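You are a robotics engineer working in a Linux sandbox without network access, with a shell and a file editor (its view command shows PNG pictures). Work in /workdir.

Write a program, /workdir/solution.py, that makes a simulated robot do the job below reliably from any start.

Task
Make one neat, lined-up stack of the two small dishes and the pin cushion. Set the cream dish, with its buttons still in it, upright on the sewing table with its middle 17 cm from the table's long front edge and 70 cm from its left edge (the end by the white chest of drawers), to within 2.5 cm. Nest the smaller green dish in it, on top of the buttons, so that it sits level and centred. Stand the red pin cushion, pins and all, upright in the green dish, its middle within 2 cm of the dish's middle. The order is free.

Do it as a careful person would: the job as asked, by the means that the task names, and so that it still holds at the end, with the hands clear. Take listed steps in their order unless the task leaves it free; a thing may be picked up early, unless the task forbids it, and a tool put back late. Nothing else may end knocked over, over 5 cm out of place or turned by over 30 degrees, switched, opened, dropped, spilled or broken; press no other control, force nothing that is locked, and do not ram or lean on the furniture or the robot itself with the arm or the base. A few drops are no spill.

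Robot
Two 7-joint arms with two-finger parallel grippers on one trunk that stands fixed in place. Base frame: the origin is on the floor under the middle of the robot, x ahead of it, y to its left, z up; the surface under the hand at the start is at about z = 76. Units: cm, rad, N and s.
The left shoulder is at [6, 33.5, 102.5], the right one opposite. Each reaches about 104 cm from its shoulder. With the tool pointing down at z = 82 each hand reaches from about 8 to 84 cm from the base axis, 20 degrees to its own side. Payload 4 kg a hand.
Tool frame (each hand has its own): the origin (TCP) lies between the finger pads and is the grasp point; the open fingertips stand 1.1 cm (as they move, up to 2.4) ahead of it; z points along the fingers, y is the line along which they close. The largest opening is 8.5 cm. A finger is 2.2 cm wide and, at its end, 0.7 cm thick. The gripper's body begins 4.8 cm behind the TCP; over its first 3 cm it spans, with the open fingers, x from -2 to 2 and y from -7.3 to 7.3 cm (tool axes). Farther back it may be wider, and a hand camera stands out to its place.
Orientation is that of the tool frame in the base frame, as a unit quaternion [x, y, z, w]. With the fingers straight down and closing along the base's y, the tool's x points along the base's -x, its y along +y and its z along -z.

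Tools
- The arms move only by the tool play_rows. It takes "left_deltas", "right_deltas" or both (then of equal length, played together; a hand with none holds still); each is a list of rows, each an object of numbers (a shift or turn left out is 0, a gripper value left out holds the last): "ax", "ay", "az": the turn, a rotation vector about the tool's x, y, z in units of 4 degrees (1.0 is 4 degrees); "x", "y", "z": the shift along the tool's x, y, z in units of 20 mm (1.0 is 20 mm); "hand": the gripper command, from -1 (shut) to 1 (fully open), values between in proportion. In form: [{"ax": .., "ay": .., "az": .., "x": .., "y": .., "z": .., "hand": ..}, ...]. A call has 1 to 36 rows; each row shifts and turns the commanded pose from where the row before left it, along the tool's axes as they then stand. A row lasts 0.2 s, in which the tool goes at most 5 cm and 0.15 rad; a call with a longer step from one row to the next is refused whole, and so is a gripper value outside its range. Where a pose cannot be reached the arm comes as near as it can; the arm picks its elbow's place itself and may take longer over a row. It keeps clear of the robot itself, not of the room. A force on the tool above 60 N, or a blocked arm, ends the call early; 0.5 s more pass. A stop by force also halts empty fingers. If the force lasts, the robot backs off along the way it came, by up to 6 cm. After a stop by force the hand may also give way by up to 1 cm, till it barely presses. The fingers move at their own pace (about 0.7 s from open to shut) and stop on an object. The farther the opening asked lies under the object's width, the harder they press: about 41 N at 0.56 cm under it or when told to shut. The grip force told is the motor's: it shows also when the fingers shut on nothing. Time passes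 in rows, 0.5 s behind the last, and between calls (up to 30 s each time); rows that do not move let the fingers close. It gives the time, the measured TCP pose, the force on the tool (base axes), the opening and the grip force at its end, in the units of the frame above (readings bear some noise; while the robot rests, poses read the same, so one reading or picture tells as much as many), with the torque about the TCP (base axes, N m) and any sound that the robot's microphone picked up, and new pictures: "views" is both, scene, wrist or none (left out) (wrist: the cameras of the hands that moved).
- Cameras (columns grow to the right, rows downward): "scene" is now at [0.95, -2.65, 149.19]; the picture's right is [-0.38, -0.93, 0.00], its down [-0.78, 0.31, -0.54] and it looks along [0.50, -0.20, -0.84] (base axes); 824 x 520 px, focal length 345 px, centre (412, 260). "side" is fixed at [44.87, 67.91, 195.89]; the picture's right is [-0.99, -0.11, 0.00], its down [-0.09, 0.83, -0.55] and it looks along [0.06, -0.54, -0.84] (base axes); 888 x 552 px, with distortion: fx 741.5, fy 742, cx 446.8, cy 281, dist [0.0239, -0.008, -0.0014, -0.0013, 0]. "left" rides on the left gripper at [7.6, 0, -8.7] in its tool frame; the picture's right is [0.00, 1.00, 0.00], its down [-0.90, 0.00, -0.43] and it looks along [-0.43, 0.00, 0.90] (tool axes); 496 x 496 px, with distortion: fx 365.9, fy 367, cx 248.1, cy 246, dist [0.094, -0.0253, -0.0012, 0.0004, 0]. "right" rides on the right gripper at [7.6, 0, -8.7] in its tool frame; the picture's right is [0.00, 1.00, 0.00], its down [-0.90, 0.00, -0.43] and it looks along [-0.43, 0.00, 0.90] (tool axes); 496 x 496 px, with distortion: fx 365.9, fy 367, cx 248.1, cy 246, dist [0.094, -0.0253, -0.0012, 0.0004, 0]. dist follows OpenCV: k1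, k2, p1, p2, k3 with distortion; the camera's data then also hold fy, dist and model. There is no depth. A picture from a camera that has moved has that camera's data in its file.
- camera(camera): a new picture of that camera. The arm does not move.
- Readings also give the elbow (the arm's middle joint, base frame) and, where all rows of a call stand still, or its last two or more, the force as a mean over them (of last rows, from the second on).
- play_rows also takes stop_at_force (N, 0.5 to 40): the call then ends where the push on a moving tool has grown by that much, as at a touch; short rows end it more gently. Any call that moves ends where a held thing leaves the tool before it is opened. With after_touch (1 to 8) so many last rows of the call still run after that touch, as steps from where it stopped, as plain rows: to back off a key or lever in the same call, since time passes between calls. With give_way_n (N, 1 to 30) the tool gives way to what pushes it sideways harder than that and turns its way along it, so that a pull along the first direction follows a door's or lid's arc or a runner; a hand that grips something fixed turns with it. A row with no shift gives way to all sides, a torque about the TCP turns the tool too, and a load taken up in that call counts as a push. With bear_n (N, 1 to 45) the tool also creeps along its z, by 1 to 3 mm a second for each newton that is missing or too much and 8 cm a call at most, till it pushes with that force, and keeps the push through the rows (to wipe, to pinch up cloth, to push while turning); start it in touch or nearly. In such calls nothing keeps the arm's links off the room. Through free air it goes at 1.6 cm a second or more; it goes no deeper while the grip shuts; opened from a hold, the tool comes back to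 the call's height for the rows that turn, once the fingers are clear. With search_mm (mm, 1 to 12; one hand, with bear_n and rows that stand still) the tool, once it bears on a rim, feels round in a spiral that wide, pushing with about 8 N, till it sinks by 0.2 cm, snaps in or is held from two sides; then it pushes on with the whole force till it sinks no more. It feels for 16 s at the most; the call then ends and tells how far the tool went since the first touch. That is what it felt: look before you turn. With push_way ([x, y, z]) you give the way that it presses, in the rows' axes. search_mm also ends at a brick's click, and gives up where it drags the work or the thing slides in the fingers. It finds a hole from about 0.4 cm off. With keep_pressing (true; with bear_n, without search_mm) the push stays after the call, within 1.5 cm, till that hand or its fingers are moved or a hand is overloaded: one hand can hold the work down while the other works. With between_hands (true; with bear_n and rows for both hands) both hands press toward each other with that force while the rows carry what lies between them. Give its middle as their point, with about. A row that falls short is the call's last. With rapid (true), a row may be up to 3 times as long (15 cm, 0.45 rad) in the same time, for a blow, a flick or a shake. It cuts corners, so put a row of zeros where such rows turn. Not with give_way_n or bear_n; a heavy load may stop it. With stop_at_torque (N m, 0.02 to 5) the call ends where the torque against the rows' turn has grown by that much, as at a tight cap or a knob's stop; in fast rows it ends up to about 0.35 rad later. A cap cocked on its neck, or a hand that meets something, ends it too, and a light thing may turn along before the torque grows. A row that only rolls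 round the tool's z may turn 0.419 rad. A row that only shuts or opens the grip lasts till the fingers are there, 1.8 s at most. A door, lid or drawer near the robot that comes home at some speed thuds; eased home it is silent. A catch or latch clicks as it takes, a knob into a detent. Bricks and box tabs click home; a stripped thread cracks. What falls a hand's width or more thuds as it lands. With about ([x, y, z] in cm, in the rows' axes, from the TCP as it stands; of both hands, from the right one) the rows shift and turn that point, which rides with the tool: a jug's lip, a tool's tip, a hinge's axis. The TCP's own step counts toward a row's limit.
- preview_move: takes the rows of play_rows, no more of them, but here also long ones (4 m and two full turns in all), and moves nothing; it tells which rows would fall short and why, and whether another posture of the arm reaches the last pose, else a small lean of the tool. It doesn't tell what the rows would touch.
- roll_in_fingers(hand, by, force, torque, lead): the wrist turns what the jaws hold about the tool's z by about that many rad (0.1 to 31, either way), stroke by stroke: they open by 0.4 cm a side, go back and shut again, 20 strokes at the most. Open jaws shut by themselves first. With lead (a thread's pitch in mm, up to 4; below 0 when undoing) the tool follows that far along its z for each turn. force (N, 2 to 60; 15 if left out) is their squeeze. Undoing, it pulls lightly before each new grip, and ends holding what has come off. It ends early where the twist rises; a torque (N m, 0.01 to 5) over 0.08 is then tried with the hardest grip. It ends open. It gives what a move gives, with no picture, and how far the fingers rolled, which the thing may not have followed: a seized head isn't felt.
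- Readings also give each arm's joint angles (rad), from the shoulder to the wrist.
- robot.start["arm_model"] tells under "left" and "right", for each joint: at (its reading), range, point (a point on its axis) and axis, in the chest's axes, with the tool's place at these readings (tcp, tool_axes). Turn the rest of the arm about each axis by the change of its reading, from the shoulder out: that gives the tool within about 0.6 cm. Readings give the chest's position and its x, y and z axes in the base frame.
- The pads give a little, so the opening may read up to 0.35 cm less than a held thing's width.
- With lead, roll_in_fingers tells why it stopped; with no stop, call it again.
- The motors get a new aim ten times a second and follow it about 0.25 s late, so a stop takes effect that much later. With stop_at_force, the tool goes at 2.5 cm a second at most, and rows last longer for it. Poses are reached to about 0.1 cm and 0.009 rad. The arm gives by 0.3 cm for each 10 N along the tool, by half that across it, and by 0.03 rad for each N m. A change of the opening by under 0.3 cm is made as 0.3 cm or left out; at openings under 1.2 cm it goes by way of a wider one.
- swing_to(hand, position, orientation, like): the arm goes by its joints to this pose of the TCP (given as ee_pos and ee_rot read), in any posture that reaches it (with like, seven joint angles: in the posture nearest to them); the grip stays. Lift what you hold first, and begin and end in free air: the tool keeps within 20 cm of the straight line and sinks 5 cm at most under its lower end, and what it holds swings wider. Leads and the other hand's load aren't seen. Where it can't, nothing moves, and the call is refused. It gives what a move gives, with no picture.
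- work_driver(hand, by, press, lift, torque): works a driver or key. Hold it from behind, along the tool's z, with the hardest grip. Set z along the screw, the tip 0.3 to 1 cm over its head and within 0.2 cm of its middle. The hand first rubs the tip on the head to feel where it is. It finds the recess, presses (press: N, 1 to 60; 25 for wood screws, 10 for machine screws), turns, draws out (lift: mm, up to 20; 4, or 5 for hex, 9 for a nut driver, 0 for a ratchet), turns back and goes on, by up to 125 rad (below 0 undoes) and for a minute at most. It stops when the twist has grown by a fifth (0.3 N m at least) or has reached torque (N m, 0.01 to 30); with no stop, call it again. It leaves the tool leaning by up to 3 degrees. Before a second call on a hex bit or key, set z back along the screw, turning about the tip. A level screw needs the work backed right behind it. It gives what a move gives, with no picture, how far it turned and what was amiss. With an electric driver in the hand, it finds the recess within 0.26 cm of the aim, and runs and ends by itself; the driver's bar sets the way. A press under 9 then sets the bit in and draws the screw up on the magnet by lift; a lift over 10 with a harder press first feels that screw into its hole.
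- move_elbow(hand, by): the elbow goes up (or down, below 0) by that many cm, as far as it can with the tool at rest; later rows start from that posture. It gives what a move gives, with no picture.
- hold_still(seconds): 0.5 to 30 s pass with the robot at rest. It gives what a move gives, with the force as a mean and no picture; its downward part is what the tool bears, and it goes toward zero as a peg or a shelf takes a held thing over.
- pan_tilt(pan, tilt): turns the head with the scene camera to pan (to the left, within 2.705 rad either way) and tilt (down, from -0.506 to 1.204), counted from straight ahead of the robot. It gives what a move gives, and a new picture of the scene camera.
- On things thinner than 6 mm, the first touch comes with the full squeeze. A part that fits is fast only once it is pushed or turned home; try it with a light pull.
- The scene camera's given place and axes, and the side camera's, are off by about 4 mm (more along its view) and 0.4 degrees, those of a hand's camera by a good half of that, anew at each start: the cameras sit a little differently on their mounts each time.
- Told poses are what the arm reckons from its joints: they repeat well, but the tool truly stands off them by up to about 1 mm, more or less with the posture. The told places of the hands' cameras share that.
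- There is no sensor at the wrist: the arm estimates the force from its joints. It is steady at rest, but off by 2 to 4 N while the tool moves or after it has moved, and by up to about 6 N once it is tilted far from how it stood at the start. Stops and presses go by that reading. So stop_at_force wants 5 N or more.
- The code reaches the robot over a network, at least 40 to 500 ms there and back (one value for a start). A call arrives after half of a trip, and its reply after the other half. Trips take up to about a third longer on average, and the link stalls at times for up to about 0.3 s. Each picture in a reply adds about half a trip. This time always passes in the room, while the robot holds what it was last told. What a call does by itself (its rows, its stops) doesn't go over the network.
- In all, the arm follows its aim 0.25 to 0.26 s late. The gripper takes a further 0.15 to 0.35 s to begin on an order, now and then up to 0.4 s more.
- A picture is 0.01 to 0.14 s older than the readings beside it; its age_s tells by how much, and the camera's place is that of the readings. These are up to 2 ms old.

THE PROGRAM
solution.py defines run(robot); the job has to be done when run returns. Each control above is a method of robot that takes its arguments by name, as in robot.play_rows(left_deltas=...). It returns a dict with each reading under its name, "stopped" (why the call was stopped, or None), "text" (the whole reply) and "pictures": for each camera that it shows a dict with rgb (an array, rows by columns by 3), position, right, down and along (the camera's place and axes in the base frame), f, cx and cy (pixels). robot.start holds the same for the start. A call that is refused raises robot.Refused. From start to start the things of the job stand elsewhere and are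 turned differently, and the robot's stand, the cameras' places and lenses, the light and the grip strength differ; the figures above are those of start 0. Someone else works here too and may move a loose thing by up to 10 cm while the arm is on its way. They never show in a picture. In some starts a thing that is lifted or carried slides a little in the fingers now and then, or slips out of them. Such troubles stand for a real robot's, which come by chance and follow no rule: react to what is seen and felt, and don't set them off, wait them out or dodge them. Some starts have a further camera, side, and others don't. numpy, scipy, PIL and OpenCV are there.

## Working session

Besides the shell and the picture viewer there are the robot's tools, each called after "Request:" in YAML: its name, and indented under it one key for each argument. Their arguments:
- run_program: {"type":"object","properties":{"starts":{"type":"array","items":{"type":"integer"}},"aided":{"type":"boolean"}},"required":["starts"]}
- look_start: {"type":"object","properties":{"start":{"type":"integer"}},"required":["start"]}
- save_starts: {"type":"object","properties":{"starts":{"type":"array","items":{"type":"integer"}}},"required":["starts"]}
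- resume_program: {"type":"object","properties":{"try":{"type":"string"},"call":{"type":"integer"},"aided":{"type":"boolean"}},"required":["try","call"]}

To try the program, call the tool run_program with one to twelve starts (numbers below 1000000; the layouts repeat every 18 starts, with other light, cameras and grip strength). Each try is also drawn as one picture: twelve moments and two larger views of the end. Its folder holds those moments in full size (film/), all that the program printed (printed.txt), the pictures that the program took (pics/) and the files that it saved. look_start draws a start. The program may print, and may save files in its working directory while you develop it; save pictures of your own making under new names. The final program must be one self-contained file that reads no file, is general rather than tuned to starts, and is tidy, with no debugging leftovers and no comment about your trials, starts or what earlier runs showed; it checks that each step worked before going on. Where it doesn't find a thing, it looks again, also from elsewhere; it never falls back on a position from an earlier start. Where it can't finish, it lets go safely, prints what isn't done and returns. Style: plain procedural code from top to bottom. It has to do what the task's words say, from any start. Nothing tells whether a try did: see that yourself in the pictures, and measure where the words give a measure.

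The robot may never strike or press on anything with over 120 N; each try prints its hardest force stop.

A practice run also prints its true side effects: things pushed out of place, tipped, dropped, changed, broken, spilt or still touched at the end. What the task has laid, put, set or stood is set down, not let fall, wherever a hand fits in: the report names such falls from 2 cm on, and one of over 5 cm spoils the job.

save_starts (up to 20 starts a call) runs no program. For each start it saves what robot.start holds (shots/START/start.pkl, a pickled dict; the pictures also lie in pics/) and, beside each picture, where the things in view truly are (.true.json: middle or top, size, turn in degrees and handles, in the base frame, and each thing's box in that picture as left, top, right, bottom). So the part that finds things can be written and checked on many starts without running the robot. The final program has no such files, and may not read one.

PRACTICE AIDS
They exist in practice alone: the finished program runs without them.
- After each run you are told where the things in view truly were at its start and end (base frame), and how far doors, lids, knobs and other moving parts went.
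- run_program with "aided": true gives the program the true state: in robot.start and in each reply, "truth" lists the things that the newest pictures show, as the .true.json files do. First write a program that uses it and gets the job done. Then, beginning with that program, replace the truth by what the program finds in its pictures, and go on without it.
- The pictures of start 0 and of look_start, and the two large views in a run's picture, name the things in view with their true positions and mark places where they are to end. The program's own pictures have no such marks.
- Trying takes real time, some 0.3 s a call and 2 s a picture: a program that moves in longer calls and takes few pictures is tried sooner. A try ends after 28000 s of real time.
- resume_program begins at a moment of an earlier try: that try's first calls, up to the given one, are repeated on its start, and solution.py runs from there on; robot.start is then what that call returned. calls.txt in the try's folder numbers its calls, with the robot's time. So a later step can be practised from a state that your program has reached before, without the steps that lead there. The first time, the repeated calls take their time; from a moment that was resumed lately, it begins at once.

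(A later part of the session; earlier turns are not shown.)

Request:
run_program:
  starts: [30,31,32,33,34,35,36,37,38,39,40,41]

```text
start 30: the program ran to its end; ended at 287 s after 143 calls; force stops 0; side effects: none; picture: runs/024_start30/film.png
truly, at the start (base frame, cm): button dish middle [81.0, 14.0, 77.8], turned -90.0 degrees; sewing table top [38.5, -45.0, 76.0], turned -90.0 degrees; pin dish middle [72.8, -20.3, 77.1], turned -84.0 degrees; pin cushion middle [86.4, -28.5, 78.3], turned -90.0 degrees; needle air button middle [74.6, -39.0, 98.3], slid to -0.0 (shut 0.0, open 0.3); foot pressure dial middle [80.8, -34.3, 101.8], turned to -0.0 degrees (shut -60.0, open 60.0); red tension dial middle [74.0, -52.2, 102.6], turned to -0.0 degrees (shut -60.0, open 60.0); green tension dial middle [74.0, -54.9, 102.6], turned to -0.0 degrees (shut -60.0, open 60.0); needle bar middle [77.1, -43.8, 92.7], slid to 0.0 (shut 0.0, open 2.5); pink thread middle [81.7, -44.5, 107.5]; yellow tension dial middle [74.0, -57.5, 102.6], turned to -0.0 degrees (shut -60.0, open 60.0); woven swatch middle [59.0, -13.1, 76.1], its own corners [[52.4, -9.1, 76.1], [53.0, -17.6, 76.1], [65.5, -17.0, 76.1], [64.9, -8.6, 76.1]], 100% lying open; feed dog middle [77.0, -43.5, 86.9], slid to 0.0 (shut -0.3, open 0.3); blue tension dial middle [74.0, -60.1, 102.6], turned to -0.0 degrees (shut -60.0, open 60.0); presser foot middle [78.8, -43.6, 88.7], slid to -0.0 (shut -0.1, open 0.5)
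truly, at the end (base frame, cm): button dish middle [42.9, -4.9, 77.8], turned -164.0 degrees; sewing table top [38.5, -45.0, 76.0], turned -90.0 degrees; pin dish middle [42.8, -5.0, 78.2], turned 16.0 degrees; pin cushion middle [42.9, -4.6, 80.0], turned 36.0 degrees
truly, parts that move: needle air button slides from 0 (shut) to 3 (open) mm: -0 at the start, -0 to -0 on the way, -0 at the end; foot pressure dial turns from -60 (shut) to 60 (open) degrees: -0 at the start, -0 to -0 on the way, -0 at the end; red tension dial turns from -60 (shut) to 60 (open) degrees: -0 at the start, -0 to -0 on the way, -0 at the end; green tension dial turns from -60 (shut) to 60 (open) degrees: -0 at the start, -0 to -0 on the way, -0 at the end; needle bar slides from 0 (shut) to 25 (open) mm: 0 at the start, 0 to 0 on the way, 0 at the end; yellow tension dial turns from -60 (shut) to 60 (open) degrees: -0 at the start, -0 to -0 on the way, -0 at the end; feed dog slides from -3 (shut) to 3 (open) mm: 0 at the start, 0 to 0 on the way, 0 at the end; blue tension dial turns from -60 (shut) to 60 (open) degrees: -0 at the start, -0 to -0 on the way, -0 at the end
Done. Off their places: the cream dish 0.4 cm, the green dish 0.0 cm, the pin cushion 0.6 cm.

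start 31: the program ran to its end; ended at 238 s after 144 calls; force stops 0; side effects: none; picture: runs/024_start31/film.png
truly, at the start (base frame, cm): button dish middle [81.0, 24.0, 77.8], turned -90.0 degrees; sewing table top [38.5, -35.0, 76.0], turned -90.0 degrees; pin dish middle [72.6, -11.3, 77.1], turned 1.0 degrees; pin cushion middle [86.4, -18.5, 78.3], turned -90.0 degrees; fabric offcut middle [59.5, 27.2, 76.1], its own corners [[54.7, 28.2, 76.1], [55.1, 25.8, 76.1], [64.3, 26.3, 76.1], [63.8, 28.8, 76.1]], 100% lying open; red tension dial middle [74.0, -42.2, 102.6], turned to -0.0 degrees (shut -60.0, open 60.0); fabric offcut middle [59.4, 31.1, 76.1], its own corners [[55.0, 33.3, 76.1], [54.8, 30.8, 76.1], [63.8, 29.0, 76.1], [64.0, 31.5, 76.1]], 100% lying open; foot pressure dial middle [80.8, -24.3, 101.8], turned to -0.0 degrees (shut -60.0, open 60.0); jersey swatch middle [59.0, 19.4, 76.0], its own corners [[52.5, 23.5, 76.0], [52.9, 15.0, 76.0], [65.4, 15.3, 76.0], [65.0, 23.8, 76.0]], 100% lying open; green tension dial middle [74.0, -44.9, 102.6], turned to -0.0 degrees (shut -60.0, open 60.0); needle bar middle [77.1, -33.8, 92.7], slid to 0.0 (shut 0.0, open 2.5); pink thread middle [81.7, -34.5, 107.5]; yellow tension dial middle [74.0, -47.5, 102.6], turned to -0.0 degrees (shut -60.0, open 60.0); feed dog middle [77.0, -33.5, 86.9], slid to 0.0 (shut -0.3, open 0.3); presser foot middle [78.8, -33.6, 88.7], slid to -0.0 (shut -0.1, open 0.5); blue tension dial middle [74.0, -50.1, 102.6], turned to -0.0 degrees (shut -60.0, open 60.0)
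truly, at the end (base frame, cm): button dish middle [43.0, 5.0, 77.8], turned -164.0 degrees; sewing table top [38.5, -35.0, 76.0], turned -90.0 degrees; pin dish middle [42.9, 5.2, 78.2], turned 100.0 degrees; pin cushion middle [42.6, 5.3, 80.0], turned 41.0 degrees; pedal middle [59.2, -65.0, 79.7], turned to -0.0 degrees (shut 0.0, open 12.0)
truly, parts that move: red tension dial turns from -60 (shut) to 60 (open) degrees: -0 at the start, -0 to -0 on the way, -0 at the end; foot pressure dial turns from -60 (shut) to 60 (open) degrees: -0 at the start, -0 to -0 on the way, -0 at the end; green tension dial turns from -60 (shut) to 60 (open) degrees: -0 at the start, -0 to -0 on the way, -0 at the end; needle bar slides from 0 (shut) to 25 (open) mm: 0 at the start, 0 to 0 on the way, 0 at the end; yellow tension dial turns from -60 (shut) to 60 (open) degrees: -0 at the start, -0 to -0 on the way, -0 at the end; feed dog slides from -3 (shut) to 3 (open) mm: 0 at the start, 0 to 0 on the way, 0 at the end; presser foot slides from -1 (shut) to 5 (open) mm: -0 at the start, -0 to -0 on the way, -0 at the end; blue tension dial turns from -60 (shut) to 60 (open) degrees: -0 at the start, -0 to -0 on the way, -0 at the end
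Done. Off their places: the cream dish 0.4 cm, the green dish 0.2 cm, the pin cushion 0.2 cm.

start 32: the program ran to its end; ended at 261 s after 143 calls; force stops 0; side effects: none; picture: runs/024_start32/film.png
truly, at the start (base frame, cm): button dish middle [76.0, 14.0, 77.8], turned -90.0 degrees; sewing table top [33.5, -45.0, 76.0], turned -90.0 degrees; pin dish middle [70.7, -20.5, 77.1], turned 94.0 degrees; pin cushion middle [81.4, -28.5, 78.3], turned -90.0 degrees; needle air button middle [69.6, -39.0, 98.3], slid to -0.0 (shut 0.0, open 0.3); foot pressure dial middle [75.8, -34.3, 101.8], turned to -0.0 degrees (shut -60.0, open 60.0); needle bar middle [72.1, -43.8, 92.7], slid to 0.0 (shut 0.0, open 2.5); woven swatch middle [54.0, -13.1, 76.1], its own corners [[47.4, -9.1, 76.1], [48.0, -17.6, 76.1], [60.5, -17.0, 76.1], [59.9, -8.6, 76.1]], 100% lying open; red tension dial middle [69.0, -52.2, 102.6], turned to -0.0 degrees (shut -60.0, open 60.0); feed dog middle [72.0, -43.5, 86.9], slid to 0.0 (shut -0.3, open 0.3); pink thread middle [76.7, -44.5, 107.5]; presser foot middle [73.8, -43.6, 88.7], slid to -0.0 (shut -0.1, open 0.5); green tension dial middle [69.0, -54.9, 102.6], turned to -0.0 degrees (shut -60.0, open 60.0); striped fabric middle [61.7, 43.6, 77.3], its own corners [[49.3, 58.1, 77.3], [49.7, 30.7, 77.5], [72.4, 29.9, 77.3], [72.1, 57.3, 77.3]], 100% lying open; wool pressing mat top [61.5, 44.0, 77.2], turned -90.0 degrees; yellow tension dial middle [69.0, -57.5, 102.6], turned to -0.0 degrees (shut -60.0, open 60.0)
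truly, at the end (base frame, cm): button dish middle [38.1, -4.9, 77.8], turned -169.0 degrees; sewing table top [33.5, -45.0, 76.0], turned -90.0 degrees; pin dish middle [37.9, -5.1, 78.2], turned -167.0 degrees; pin cushion middle [37.6, -5.0, 80.0], turned 39.0 degrees; red tension dial middle [69.0, -52.2, 102.6], turned to -0.0 degrees (shut -60.0, open 60.0); green tension dial middle [69.0, -54.9, 102.6], turned to -0.0 degrees (shut -60.0, open 60.0); yellow tension dial middle [69.0, -57.5, 102.6], turned to -0.0 degrees (shut -60.0, open 60.0); blue tension dial middle [69.0, -60.1, 102.6], turned to -0.0 degrees (shut -60.0, open 60.0); needle air button middle [69.6, -39.0, 98.3], slid to -0.0 (shut 0.0, open 0.3)
truly, parts that move: needle air button slides from 0 (shut) to 3 (open) mm: -0 at the start, -0 to -0 on the way, -0 at the end; foot pressure dial turns from -60 (shut) to 60 (open) degrees: -0 at the start, -0 to -0 on the way, -0 at the end; needle bar slides from 0 (shut) to 25 (open) mm: 0 at the start, 0 to 0 on the way, 0 at the end; red tension dial turns from -60 (shut) to 60 (open) degrees: -0 at the start, -0 to -0 on the way, -0 at the end; feed dog slides from -3 (shut) to 3 (open) mm: 0 at the start, 0 to 0 on the way, 0 at the end; presser foot slides from -1 (shut) to 5 (open) mm: -0 at the start, -0 to -0 on the way, -0 at the end; green tension dial turns from -60 (shut) to 60 (open) degrees: -0 at the start, -0 to -0 on the way, -0 at the end; yellow tension dial turns from -60 (shut) to 60 (open) degrees: -0 at the start, -0 to -0 on the way, -0 at the end
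Done. Off their places: the cream dish 0.1 cm, the green dish 0.2 cm, the pin cushion 0.1 cm.

start 33: the program ran to its end; ended at 233 s after 141 calls; force stops 0; side effects: none; picture: runs/024_start33/film.png
truly, at the start (base frame, cm): button dish middle [86.0, 19.0, 77.8], turned -90.0 degrees; sewing table top [43.5, -40.0, 76.0], turned -90.0 degrees; pin dish middle [78.8, -20.0, 77.1], turned 61.0 degrees; pin cushion middle [91.4, -23.5, 78.3], turned -90.0 degrees; woven swatch middle [64.0, -8.1, 76.1], its own corners [[57.4, -4.1, 76.1], [58.0, -12.6, 76.1], [70.5, -12.0, 76.1], [69.9, -3.6, 76.1]], 100% lying open; foot pressure dial middle [85.8, -29.3, 101.8], turned to -0.0 degrees (shut -60.0, open 60.0); red tension dial middle [79.0, -47.2, 102.6], turned to -0.0 degrees (shut -60.0, open 60.0); feed dog middle [82.0, -38.5, 86.9], slid to 0.0 (shut -0.3, open 0.3); green tension dial middle [79.0, -49.9, 102.6], turned to -0.0 degrees (shut -60.0, open 60.0); pink thread middle [86.7, -39.5, 107.5]; presser foot middle [83.8, -38.6, 88.7], slid to -0.0 (shut -0.1, open 0.5); woven swatch middle [64.5, 3.4, 76.1], its own corners [[58.6, 8.3, 76.1], [57.9, -0.1, 76.1], [70.3, -1.5, 76.1], [71.0, 6.9, 76.1]], 100% lying open; striped fabric middle [71.7, 48.6, 77.3], its own corners [[59.3, 63.1, 77.3], [59.7, 35.7, 77.5], [82.4, 34.9, 77.3], [82.1, 62.3, 77.3]], 100% lying open; wool pressing mat top [71.5, 49.0, 77.2], turned -90.0 degrees; yellow tension dial middle [79.0, -52.5, 102.6], turned to -0.0 degrees (shut -60.0, open 60.0); tweezer leg middle [73.2, -1.2, 76.4], turned to -0.0 degrees (shut 0.0, open 5.0)
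truly, at the end (base frame, cm): button dish middle [48.1, -0.5, 77.8], turned -167.0 degrees; sewing table top [43.5, -40.0, 76.0], turned -90.0 degrees; pin dish middle [48.3, -0.5, 78.2], turned 152.0 degrees; pin cushion middle [48.5, -0.4, 80.0], turned 35.0 degrees
truly, parts that move: foot pressure dial turns from -60 (shut) to 60 (open) degrees: -0 at the start, -0 to -0 on the way, -0 at the end; red tension dial turns from -60 (shut) to 60 (open) degrees: -0 at the start, -0 to -0 on the way, -0 at the end; feed dog slides from -3 (shut) to 3 (open) mm: 0 at the start, 0 to 0 on the way, 0 at the end; green tension dial turns from -60 (shut) to 60 (open) degrees: -0 at the start, -0 to -0 on the way, -0 at the end; presser foot slides from -1 (shut) to 5 (open) mm: -0 at the start, -0 to -0 on the way, -0 at the end; yellow tension dial turns from -60 (shut) to 60 (open) degrees: -0 at the start, -0 to -0 on the way, -0 at the end; tweezer leg turns from 0 (shut) to 5 (open) degrees: -0 at the start, -0 to -0 on the way, -0 at the end; blue tension dial turns from -60 (shut) to 60 (open) degrees: -0 at the start, -0 to -0 on the way, -0 at the end
Done. Off their places: the cream dish 0.4 cm, the green dish 0.3 cm, the pin cushion 0.7 cm.

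start 34: the program ran to its end; ended at 288 s after 164 calls; force stops 0; side effects: none; picture: runs/024_start34/film.png
truly, at the start (base frame, cm): button dish middle [81.0, 19.0, 77.8], turned -90.0 degrees; sewing table top [38.5, -40.0, 76.0], turned -90.0 degrees; pin dish middle [73.5, -17.6, 77.1], turned 127.0 degrees; pin cushion middle [86.4, -23.5, 78.3], turned -90.0 degrees; needle air button middle [74.6, -34.0, 98.3], slid to -0.0 (shut 0.0, open 0.3); foot pressure dial middle [80.8, -29.3, 101.8], turned to -0.0 degrees (shut -60.0, open 60.0); red tension dial middle [74.0, -47.2, 102.6], turned to -0.0 degrees (shut -60.0, open 60.0); needle bar middle [77.1, -38.8, 92.7], slid to 0.0 (shut 0.0, open 2.5); woven swatch middle [59.0, -8.1, 76.1], its own corners [[52.4, -4.1, 76.1], [53.0, -12.6, 76.1], [65.5, -12.0, 76.1], [64.9, -3.6, 76.1]], 100% lying open; green tension dial middle [74.0, -49.9, 102.6], turned to -0.0 degrees (shut -60.0, open 60.0); feed dog middle [77.0, -38.5, 86.9], slid to 0.0 (shut -0.3, open 0.3); pink thread middle [81.7, -39.5, 107.5]; presser foot middle [78.8, -38.6, 88.7], slid to -0.0 (shut -0.1, open 0.5); yellow tension dial middle [74.0, -52.5, 102.6], turned to -0.0 degrees (shut -60.0, open 60.0); striped fabric middle [66.7, 48.6, 77.3], its own corners [[54.3, 63.1, 77.3], [54.7, 35.7, 77.5], [77.4, 34.9, 77.3], [77.1, 62.3, 77.3]], 100% lying open; wool pressing mat top [66.5, 49.0, 77.2], turned -90.0 degrees
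truly, at the end (base frame, cm): button dish middle [43.8, -0.1, 77.8], turned 146.0 degrees; sewing table top [38.5, -40.0, 76.0], turned -90.0 degrees; pin dish middle [44.1, -0.1, 78.2], turned -135.0 degrees; pin cushion middle [44.6, 0.4, 80.0], turned 31.0 degrees
truly, parts that move: needle air button slides from 0 (shut) to 3 (open) mm: -0 at the start, -0 to -0 on the way, -0 at the end; foot pressure dial turns from -60 (shut) to 60 (open) degrees: -0 at the start, -0 to -0 on the way, -0 at the end; red tension dial turns from -60 (shut) to 60 (open) degrees: -0 at the start, -0 to -0 on the way, -0 at the end; needle bar slides from 0 (shut) to 25 (open) mm: 0 at the start, 0 to 0 on the way, 0 at the end; green tension dial turns from -60 (shut) to 60 (open) degrees: -0 at the start, -0 to -0 on the way, -0 at the end; feed dog slides from -3 (shut) to 3 (open) mm: 0 at the start, 0 to 0 on the way, 0 at the end; presser foot slides from -1 (shut) to 5 (open) mm: -0 at the start, -0 to -0 on the way, -0 at the end; yellow tension dial turns from -60 (shut) to 60 (open) degrees: -0 at the start, -0 to -0 on the way, -0 at the end
The cream dish has slid in the fingers; putting it down to take it anew.
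Done. Off their places: the cream dish 1.1 cm, the green dish 0.4 cm, the pin cushion 0.8 cm.

start 35: the program ran to its end; ended at 262 s after 142 calls; force stops 0; side effects: none; picture: runs/024_start35/film.png
truly, at the start (base frame, cm): button dish middle [86.0, 19.0, 77.8], turned -90.0 degrees; sewing table top [43.5, -40.0, 76.0], turned -90.0 degrees; pin dish middle [78.3, -18.4, 77.1], turned 31.0 degrees; pin cushion middle [91.4, -23.5, 78.3], turned -90.0 degrees; needle air button middle [79.6, -34.0, 98.3], slid to -0.0 (shut 0.0, open 0.3); woven swatch middle [64.0, -8.1, 76.1], its own corners [[57.4, -4.1, 76.1], [58.0, -12.6, 76.1], [70.5, -12.0, 76.1], [69.9, -3.6, 76.1]], 100% lying open; foot pressure dial middle [85.8, -29.3, 101.8], turned to -0.0 degrees (shut -60.0, open 60.0); red tension dial middle [79.0, -47.2, 102.6], turned to -0.0 degrees (shut -60.0, open 60.0); needle bar middle [82.1, -38.8, 92.7], slid to 0.0 (shut 0.0, open 2.5); green tension dial middle [79.0, -49.9, 102.6], turned to -0.0 degrees (shut -60.0, open 60.0); feed dog middle [82.0, -38.5, 86.9], slid to 0.0 (shut -0.3, open 0.3); pink thread middle [86.7, -39.5, 107.5]; yellow tension dial middle [79.0, -52.5, 102.6], turned to -0.0 degrees (shut -60.0, open 60.0); presser foot middle [83.8, -38.6, 88.7], slid to -0.0 (shut -0.1, open 0.5); fabric offcut middle [64.5, 22.2, 76.1], its own corners [[59.7, 23.2, 76.1], [60.1, 20.8, 76.1], [69.3, 21.3, 76.1], [68.8, 23.8, 76.1]], 100% lying open; jersey swatch middle [64.0, 14.4, 76.0], its own corners [[57.5, 18.5, 76.0], [57.9, 10.0, 76.0], [70.4, 10.3, 76.0], [70.0, 18.8, 76.0]], 100% lying open
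truly, at the end (base frame, cm): button dish middle [48.2, 0.0, 77.8], turned -166.0 degrees; sewing table top [43.5, -40.0, 76.0], turned -90.0 degrees; pin dish middle [48.2, -0.2, 78.2], turned 131.0 degrees; pin cushion middle [48.0, 0.1, 80.0], turned 38.0 degrees
truly, parts that move: needle air button slides from 0 (shut) to 3 (open) mm: -0 at the start, -0 to -0 on the way, -0 at the end; foot pressure dial turns from -60 (shut) to 60 (open) degrees: -0 at the start, -0 to -0 on the way, -0 at the end; red tension dial turns from -60 (shut) to 60 (open) degrees: -0 at the start, -0 to -0 on the way, -0 at the end; needle bar slides from 0 (shut) to 25 (open) mm: 0 at the start, 0 to 0 on the way, 0 at the end; green tension dial turns from -60 (shut) to 60 (open) degrees: -0 at the start, -0 to -0 on the way, -0 at the end; feed dog slides from -3 (shut) to 3 (open) mm: 0 at the start, 0 to 0 on the way, 0 at the end; yellow tension dial turns from -60 (shut) to 60 (open) degrees: -0 at the start, -0 to -0 on the way, -0 at the end; presser foot slides from -1 (shut) to 5 (open) mm: -0 at the start, -0 to -0 on the way, -0 at the end
Done. Off their places: the cream dish 0.3 cm, the green dish 0.2 cm, the pin cushion 0.4 cm.

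start 36: the program ran to its end; ended at 240 s after 147 calls; force stops 0; side effects: none; picture: runs/024_start36/film.png
truly, at the start (base frame, cm): button dish middle [76.0, 19.0, 77.8], turned -90.0 degrees; sewing table top [33.5, -40.0, 76.0], turned -90.0 degrees; pin dish middle [67.9, -17.4, 77.1], turned 172.0 degrees; pin cushion middle [81.4, -23.5, 78.3], turned -90.0 degrees; needle air button middle [69.6, -34.0, 98.3], slid to -0.0 (shut 0.0, open 0.3); foot pressure dial middle [75.8, -29.3, 101.8], turned to -0.0 degrees (shut -60.0, open 60.0); woven swatch middle [54.0, -8.1, 76.1], its own corners [[47.4, -4.1, 76.1], [48.0, -12.6, 76.1], [60.5, -12.0, 76.1], [59.9, -3.6, 76.1]], 100% lying open; needle bar middle [72.1, -38.8, 92.7], slid to 0.0 (shut 0.0, open 2.5); pink thread middle [76.7, -39.5, 107.5]; feed dog middle [72.0, -38.5, 86.9], slid to 0.0 (shut -0.3, open 0.3); red tension dial middle [69.0, -47.2, 102.6], turned to -0.0 degrees (shut -60.0, open 60.0); presser foot middle [73.8, -38.6, 88.7], slid to -0.0 (shut -0.1, open 0.5); tweezer leg middle [63.2, -1.2, 76.4], turned to -0.0 degrees (shut 0.0, open 5.0); green tension dial middle [69.0, -49.9, 102.6], turned to -0.0 degrees (shut -60.0, open 60.0); button pin middle [79.2, -23.7, 80.4], turned -103.0 degrees; white thread tail middle [77.9, -36.0, 87.2]
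truly, at the end (base frame, cm): button dish middle [38.1, 0.3, 77.8], turned -164.0 degrees; sewing table top [33.5, -40.0, 76.0], turned -90.0 degrees; pin dish middle [38.2, 0.5, 78.2], turned -85.0 degrees; pin cushion middle [38.2, 0.6, 80.0], turned 45.0 degrees; green tension dial middle [69.0, -49.9, 102.6], turned to -0.0 degrees (shut -60.0, open 60.0); yellow tension dial middle [69.0, -52.5, 102.6], turned to -0.0 degrees (shut -60.0, open 60.0); red tension dial middle [69.0, -47.2, 102.6], turned to -0.0 degrees (shut -60.0, open 60.0); blue tension dial middle [69.0, -55.1, 102.6], turned to -0.0 degrees (shut -60.0, open 60.0); pedal middle [54.2, -70.0, 79.7], turned to -0.0 degrees (shut 0.0, open 12.0); front cover middle [61.7, -53.0, 78.6], turned to 90.0 degrees (shut 0.0, open 90.0)
truly, parts that move: needle air button slides from 0 (shut) to 3 (open) mm: -0 at the start, -0 to -0 on the way, -0 at the end; foot pressure dial turns from -60 (shut) to 60 (open) degrees: -0 at the start, -0 to -0 on the way, -0 at the end; needle bar slides from 0 (shut) to 25 (open) mm: 0 at the start, 0 to 0 on the way, 0 at the end; feed dog slides from -3 (shut) to 3 (open) mm: 0 at the start, 0 to 0 on the way, 0 at the end; red tension dial turns from -60 (shut) to 60 (open) degrees: -0 at the start, -0 to -0 on the way, -0 at the end; presser foot slides from -1 (shut) to 5 (open) mm: -0 at the start, -0 to -0 on the way, -0 at the end; tweezer leg turns from 0 (shut) to 5 (open) degrees: -0 at the start, -0 to -0 on the way, -0 at the end; green tension dial turns from -60 (shut) to 60 (open) degrees: -0 at the start, -0 to -0 on the way, -0 at the end
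Done. Off their places: the cream dish 0.7 cm, the green dish 0.2 cm, the pin cushion 0.6 cm.

start 37: the program ran to its end; ended at 250 s after 146 calls; force stops 0; side effects: none; picture: runs/024_start37/film.png
truly, at the start (base frame, cm): button dish middle [76.0, 19.0, 77.8], turned -90.0 degrees; sewing table top [33.5, -40.0, 76.0], turned -90.0 degrees; pin dish middle [69.4, -18.6, 77.1], turned -175.0 degrees; pin cushion middle [81.4, -23.5, 78.3], turned -90.0 degrees; needle air button middle [69.6, -34.0, 98.3], slid to -0.0 (shut 0.0, open 0.3); foot pressure dial middle [75.8, -29.3, 101.8], turned to -0.0 degrees (shut -60.0, open 60.0); red tension dial middle [69.0, -47.2, 102.6], turned to -0.0 degrees (shut -60.0, open 60.0); needle bar middle [72.1, -38.8, 92.7], slid to 0.0 (shut 0.0, open 2.5); pink thread middle [76.7, -39.5, 107.5]; green tension dial middle [69.0, -49.9, 102.6], turned to -0.0 degrees (shut -60.0, open 60.0); yellow tension dial middle [69.0, -52.5, 102.6], turned to -0.0 degrees (shut -60.0, open 60.0); feed dog middle [72.0, -38.5, 86.9], slid to 0.0 (shut -0.3, open 0.3); presser foot middle [73.8, -38.6, 88.7], slid to -0.0 (shut -0.1, open 0.5); striped fabric middle [61.7, 48.6, 77.3], its own corners [[49.3, 63.1, 77.3], [49.7, 35.7, 77.5], [72.4, 34.9, 77.3], [72.1, 62.3, 77.3]], 100% lying open; wool pressing mat top [61.5, 49.0, 77.2], turned -90.0 degrees; blue tension dial middle [69.0, -55.1, 102.6], turned to -0.0 degrees (shut -60.0, open 60.0)
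truly, at the end (base frame, cm): button dish middle [38.0, 0.1, 77.8], turned -164.0 degrees; sewing table top [33.5, -40.0, 76.0], turned -90.0 degrees; pin dish middle [37.7, 0.0, 78.2], turned -81.0 degrees; pin cushion middle [37.7, 0.2, 80.0], turned 37.0 degrees; green tension dial middle [69.0, -49.9, 102.6], turned to -0.0 degrees (shut -60.0, open 60.0); yellow tension dial middle [69.0, -52.5, 102.6], turned to -0.0 degrees (shut -60.0, open 60.0); red tension dial middle [69.0, -47.2, 102.6], turned to -0.0 degrees (shut -60.0, open 60.0); blue tension dial middle [69.0, -55.1, 102.6], turned to -0.0 degrees (shut -60.0, open 60.0); pedal middle [54.2, -70.0, 79.7], turned to -0.0 degrees (shut 0.0, open 12.0); front cover middle [61.7, -53.0, 78.6], turned to 90.0 degrees (shut 0.0, open 90.0)
truly, parts that move: needle air button slides from 0 (shut) to 3 (open) mm: -0 at the start, -0 to -0 on the way, -0 at the end; foot pressure dial turns from -60 (shut) to 60 (open) degrees: -0 at the start, -0 to -0 on the way, -0 at the end; red tension dial turns from -60 (shut) to 60 (open) degrees: -0 at the start, -0 to -0 on the way, -0 at the end; needle bar slides from 0 (shut) to 25 (open) mm: 0 at the start, 0 to 0 on the way, 0 at the end; green tension dial turns from -60 (shut) to 60 (open) degrees: -0 at the start, -0 to -0 on the way, -0 at the end; yellow tension dial turns from -60 (shut) to 60 (open) degrees: -0 at the start, -0 to -0 on the way, -0 at the end; feed dog slides from -3 (shut) to 3 (open) mm: 0 at the start, 0 to 0 on the way, 0 at the end; presser foot slides from -1 (shut) to 5 (open) mm: -0 at the start, -0 to -0 on the way, -0 at the end
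Done. Off their places: the cream dish 0.5 cm, the green dish 0.2 cm, the pin cushion 0.4 cm.

start 38: the program ran to its end; ended at 217 s after 142 calls; force stops 0; side effects: none; picture: runs/024_start38/film.png
truly, at the start (base frame, cm): button dish middle [86.0, 14.0, 77.8], turned -90.0 degrees; sewing table top [43.5, -45.0, 76.0], turned -90.0 degrees; pin dish middle [78.3, -20.8, 77.1], turned 97.0 degrees; pin cushion middle [91.4, -28.5, 78.3], turned -90.0 degrees; needle air button middle [79.6, -39.0, 98.3], slid to -0.0 (shut 0.0, open 0.3); woven swatch middle [64.0, -13.1, 76.1], its own corners [[57.4, -9.1, 76.1], [58.0, -17.6, 76.1], [70.5, -17.0, 76.1], [69.9, -8.6, 76.1]], 100% lying open; foot pressure dial middle [85.8, -34.3, 101.8], turned to -0.0 degrees (shut -60.0, open 60.0); woven swatch middle [64.5, -1.6, 76.1], its own corners [[58.6, 3.3, 76.1], [57.9, -5.1, 76.1], [70.3, -6.5, 76.1], [71.0, 1.9, 76.1]], 100% lying open; red tension dial middle [79.0, -52.2, 102.6], turned to -0.0 degrees (shut -60.0, open 60.0); tweezer leg middle [73.2, -6.2, 76.4], turned to -0.0 degrees (shut 0.0, open 5.0); tweezers middle [73.8, -7.0, 76.4], turned -90.0 degrees; pink thread middle [86.7, -44.5, 107.5]; feed dog middle [82.0, -43.5, 86.9], slid to 0.0 (shut -0.3, open 0.3); green tension dial middle [79.0, -54.9, 102.6], turned to -0.0 degrees (shut -60.0, open 60.0); presser foot middle [83.8, -43.6, 88.7], slid to -0.0 (shut -0.1, open 0.5)
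truly, at the end (base frame, cm): button dish middle [48.4, -5.0, 77.8], turned -168.0 degrees; sewing table top [43.5, -45.0, 76.0], turned -90.0 degrees; pin dish middle [48.5, -5.0, 78.2], turned -165.0 degrees; pin cushion middle [48.1, -5.0, 80.0], turned 37.0 degrees
truly, parts that move: needle air button slides from 0 (shut) to 3 (open) mm: -0 at the start, -0 to -0 on the way, -0 at the end; foot pressure dial turns from -60 (shut) to 60 (open) degrees: -0 at the start, -0 to -0 on the way, -0 at the end; red tension dial turns from -60 (shut) to 60 (open) degrees: -0 at the start, -0 to -0 on the way, -0 at the end; tweezer leg turns from 0 (shut) to 5 (open) degrees: -0 at the start, -0 to -0 on the way, -0 at the end; feed dog slides from -3 (shut) to 3 (open) mm: 0 at the start, 0 to 0 on the way, 0 at the end; green tension dial turns from -60 (shut) to 60 (open) degrees: -0 at the start, -0 to -0 on the way, -0 at the end; presser foot slides from -1 (shut) to 5 (open) mm: -0 at the start, -0 to -0 on the way, -0 at the end
Done. Off their places: the cream dish 0.4 cm, the green dish 0.2 cm, the pin cushion 0.1 cm.

start 39: the program ran to its end; ended at 233 s after 144 calls; force stops 0; side effects: none; picture: runs/024_start39/film.png
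truly, at the start (base frame, cm): button dish middle [86.0, 14.0, 77.8], turned -90.0 degrees; sewing table top [43.5, -45.0, 76.0], turned -90.0 degrees; pin dish middle [79.0, -24.0, 77.1], turned 155.0 degrees; pin cushion middle [91.4, -28.5, 78.3], turned -90.0 degrees; woven swatch middle [64.0, -13.1, 76.1], its own corners [[57.4, -9.1, 76.1], [58.0, -17.6, 76.1], [70.5, -17.0, 76.1], [69.9, -8.6, 76.1]], 100% lying open; needle air button middle [79.6, -39.0, 98.3], slid to -0.0 (shut 0.0, open 0.3); foot pressure dial middle [85.8, -34.3, 101.8], turned to -0.0 degrees (shut -60.0, open 60.0); woven swatch middle [64.5, -1.6, 76.1], its own corners [[58.6, 3.3, 76.1], [57.9, -5.1, 76.1], [70.3, -6.5, 76.1], [71.0, 1.9, 76.1]], 100% lying open; red tension dial middle [79.0, -52.2, 102.6], turned to -0.0 degrees (shut -60.0, open 60.0); feed dog middle [82.0, -43.5, 86.9], slid to 0.0 (shut -0.3, open 0.3); tweezer leg middle [73.2, -6.2, 76.4], turned to -0.0 degrees (shut 0.0, open 5.0); green tension dial middle [79.0, -54.9, 102.6], turned to -0.0 degrees (shut -60.0, open 60.0); presser foot middle [83.8, -43.6, 88.7], slid to -0.0 (shut -0.1, open 0.5); tweezers middle [73.8, -7.0, 76.4], turned -90.0 degrees; pink thread middle [86.7, -44.5, 107.5]; yellow tension dial middle [79.0, -57.5, 102.6], turned to -0.0 degrees (shut -60.0, open 60.0)
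truly, at the end (base frame, cm): button dish middle [47.5, -5.1, 77.8], turned -160.0 degrees; sewing table top [43.5, -45.0, 76.0], turned -90.0 degrees; pin dish middle [47.3, -5.3, 78.2], turned -108.0 degrees; pin cushion middle [47.3, -4.9, 80.0], turned 39.0 degrees
truly, parts that move: needle air button slides from 0 (shut) to 3 (open) mm: -0 at the start, -0 to -0 on the way, -0 at the end; foot pressure dial turns from -60 (shut) to 60 (open) degrees: -0 at the start, -0 to -0 on the way, -0 at the end; red tension dial turns from -60 (shut) to 60 (open) degrees: -0 at the start, -0 to -0 on the way, -0 at the end; feed dog slides from -3 (shut) to 3 (open) mm: 0 at the start, 0 to 0 on the way, 0 at the end; tweezer leg turns from 0 (shut) to 5 (open) degrees: -0 at the start, -0 to -0 on the way, -0 at the end; green tension dial turns from -60 (shut) to 60 (open) degrees: -0 at the start, -0 to -0 on the way, -0 at the end; presser foot slides from -1 (shut) to 5 (open) mm: -0 at the start, -0 to -0 on the way, -0 at the end; yellow tension dial turns from -60 (shut) to 60 (open) degrees: -0 at the start, -0 to -0 on the way, -0 at the end
Done. Off their places: the cream dish 0.7 cm, the green dish 0.1 cm, the pin cushion 0.5 cm.

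start 40: the program ran to its end; ended at 267 s after 143 calls; force stops 0; side effects: none; picture: runs/024_start40/film.png
truly, at the start (base frame, cm): button dish middle [76.0, 19.0, 77.8], turned -90.0 degrees; sewing table top [33.5, -40.0, 76.0], turned -90.0 degrees; pin dish middle [67.5, -21.2, 77.1], turned -166.0 degrees; pin cushion middle [81.4, -23.5, 78.3], turned -90.0 degrees; needle air button middle [69.6, -34.0, 98.3], slid to -0.0 (shut 0.0, open 0.3); foot pressure dial middle [75.8, -29.3, 101.8], turned to -0.0 degrees (shut -60.0, open 60.0); red tension dial middle [69.0, -47.2, 102.6], turned to -0.0 degrees (shut -60.0, open 60.0); needle bar middle [72.1, -38.8, 92.7], slid to 0.0 (shut 0.0, open 2.5); pink thread middle [76.7, -39.5, 107.5]; green tension dial middle [69.0, -49.9, 102.6], turned to -0.0 degrees (shut -60.0, open 60.0); feed dog middle [72.0, -38.5, 86.9], slid to 0.0 (shut -0.3, open 0.3); presser foot middle [73.8, -38.6, 88.7], slid to -0.0 (shut -0.1, open 0.5); yellow tension dial middle [69.0, -52.5, 102.6], turned to -0.0 degrees (shut -60.0, open 60.0); woven swatch middle [54.0, -8.1, 76.1], its own corners [[47.4, -4.1, 76.1], [48.0, -12.6, 76.1], [60.5, -12.0, 76.1], [59.9, -3.6, 76.1]], 100% lying open; blue tension dial middle [69.0, -55.1, 102.6], turned to -0.0 degrees (shut -60.0, open 60.0); white thread tail middle [77.9, -36.0, 87.2]
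truly, at the end (base frame, cm): button dish middle [38.1, -0.2, 77.8], turned -165.0 degrees; sewing table top [33.5, -40.0, 76.0], turned -90.0 degrees; pin dish middle [38.1, -0.3, 78.2], turned -71.0 degrees; pin cushion middle [38.2, -0.5, 80.0], turned 36.0 degrees; green tension dial middle [69.0, -49.9, 102.6], turned to -0.0 degrees (shut -60.0, open 60.0); yellow tension dial middle [69.0, -52.5, 102.6], turned to -0.0 degrees (shut -60.0, open 60.0); red tension dial middle [69.0, -47.2, 102.6], turned to -0.0 degrees (shut -60.0, open 60.0); blue tension dial middle [69.0, -55.1, 102.6], turned to -0.0 degrees (shut -60.0, open 60.0); pedal middle [54.2, -70.0, 79.7], turned to -0.0 degrees (shut 0.0, open 12.0); front cover middle [61.7, -53.0, 78.6], turned to 90.0 degrees (shut 0.0, open 90.0)
truly, parts that move: needle air button slides from 0 (shut) to 3 (open) mm: -0 at the start, -0 to -0 on the way, -0 at the end; foot pressure dial turns from -60 (shut) to 60 (open) degrees: -0 at the start, -0 to -0 on the way, -0 at the end; red tension dial turns from -60 (shut) to 60 (open) degrees: -0 at the start, -0 to -0 on the way, -0 at the end; needle bar slides from 0 (shut) to 25 (open) mm: 0 at the start, 0 to 0 on the way, 0 at the end; green tension dial turns from -60 (shut) to 60 (open) degrees: -0 at the start, -0 to -0 on the way, -0 at the end; feed dog slides from -3 (shut) to 3 (open) mm: 0 at the start, 0 to 0 on the way, 0 at the end; presser foot slides from -1 (shut) to 5 (open) mm: -0 at the start, -0 to -0 on the way, -0 at the end; yellow tension dial turns from -60 (shut) to 60 (open) degrees: -0 at the start, -0 to -0 on the way, -0 at the end
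Done. Off their places: the cream dish 0.4 cm, the green dish 0.2 cm, the pin cushion 0.3 cm.

start 41: the program ran to its end; ended at 255 s after 140 calls; force stops 0; side effects: none; picture: runs/024_start41/film.png
truly, at the start (base frame, cm): button dish middle [86.0, 19.0, 77.8], turned -90.0 degrees; sewing table top [43.5, -40.0, 76.0], turned -90.0 degrees; pin dish middle [77.6, -17.0, 77.1], turned 57.0 degrees; pin cushion middle [91.4, -23.4, 78.3], turned -90.0 degrees; woven swatch middle [64.0, -8.1, 76.1], its own corners [[57.4, -4.1, 76.1], [58.0, -12.6, 76.1], [70.5, -12.0, 76.1], [69.9, -3.6, 76.1]], 100% lying open; striped fabric middle [71.7, 48.6, 77.3], its own corners [[59.3, 63.1, 77.3], [59.6, 35.7, 77.5], [82.4, 35.0, 77.3], [82.0, 62.3, 77.3]], 100% lying open; wool pressing mat top [71.5, 49.0, 77.2], turned -90.0 degrees; woven swatch middle [64.5, 3.4, 76.1], its own corners [[58.6, 8.3, 76.1], [57.9, -0.1, 76.1], [70.3, -1.5, 76.1], [71.0, 6.9, 76.1]], 100% lying open
truly, at the end (base frame, cm): button dish middle [48.0, -0.4, 77.8], turned -167.0 degrees; sewing table top [43.5, -40.0, 76.0], turned -90.0 degrees; pin dish middle [47.9, -0.4, 78.2], turned 146.0 degrees; pin cushion middle [47.4, -1.0, 80.0], turned 40.0 degrees
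truly, parts that move: tweezer leg turns from 0 (shut) to 5 (open) degrees: -0 at the start, -0 to -0 on the way, -0 at the end; needle air button slides from 0 (shut) to 3 (open) mm: -0 at the start, -0 to -0 on the way, -0 at the end; foot pressure dial turns from -60 (shut) to 60 (open) degrees: -0 at the start, -0 to -0 on the way, -0 at the end
Done. Off their places: the cream dish 0.6 cm, the green dish 0.0 cm, the pin cushion 0.7 cm.
```

View /workdir/runs/024_start34/film.png

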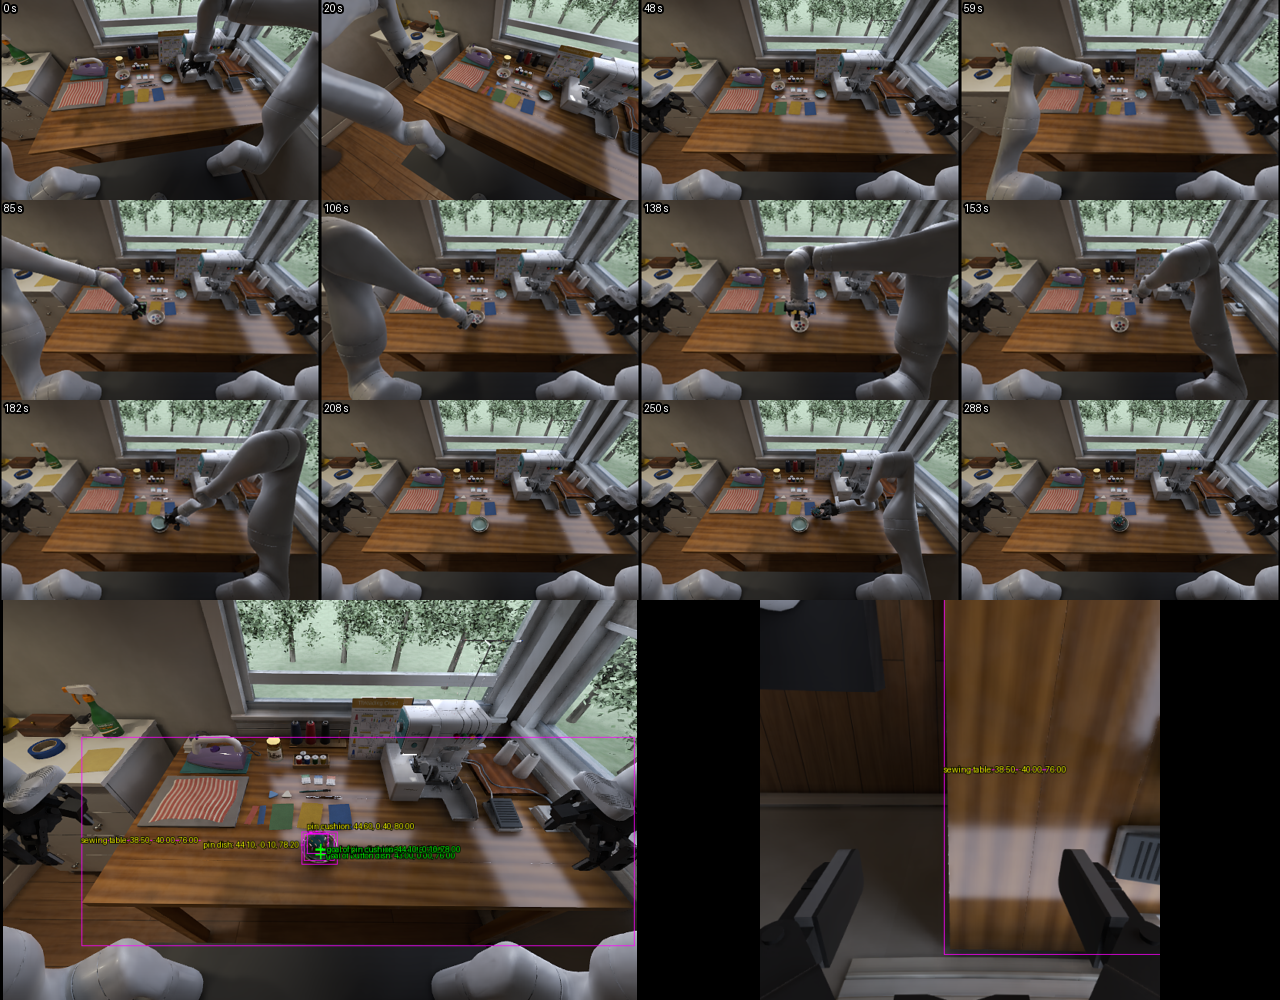

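```bash
cd /workdir; cp solution.py dev/solution_024.py; ls runs/024_start34 runs/024_start34/film; ls runs/024_start34/pics | tail -6
```

```text
runs/024_start34:
calls.txt
film
film.png
pics
printed.txt
solution.py

runs/024_start34/film:
00_0s.png
01_20s.png
02_48s.png
03_59s.png
04_85s.png
05_106s.png
06_138s.png
07_153s.png
08_182s.png
09_208s.png
10_250s.png
11_288s.png
177_right.json
177_right.png
179_right.json
179_right.png
189_right.json
189_right.png
```

```bash
cd /workdir; cat > dev/ends.py <<'E'
"""ends.py RUNGLOB OUT : middle of the last right-hand picture of each try"""
import sys,glob,cv2,numpy as np
T=[]
for d in sorted(glob.glob('/workdir/runs/'+sys.argv[1])):
    f=sorted(glob.glob(d+'/pics/*_right.png'))[-1]
    im=cv2.resize(cv2.imread(f)[136:356,138:358],(320,320),interpolation=cv2.INTER_CUBIC)
    cv2.putText(im,d.split('start')[-1],(4,18),0,.6,(255,255,255),2); T.append(im)
T+= [T[0]*0]*(-len(T)%4)
cv2.imwrite(sys.argv[2],np.vstack([np.hstack(T[i:i+4]) for i in range(0,len(T),4)]))
E
python dev/ends.py '024_*' v/ends024.png
```

```text
(no output)
```

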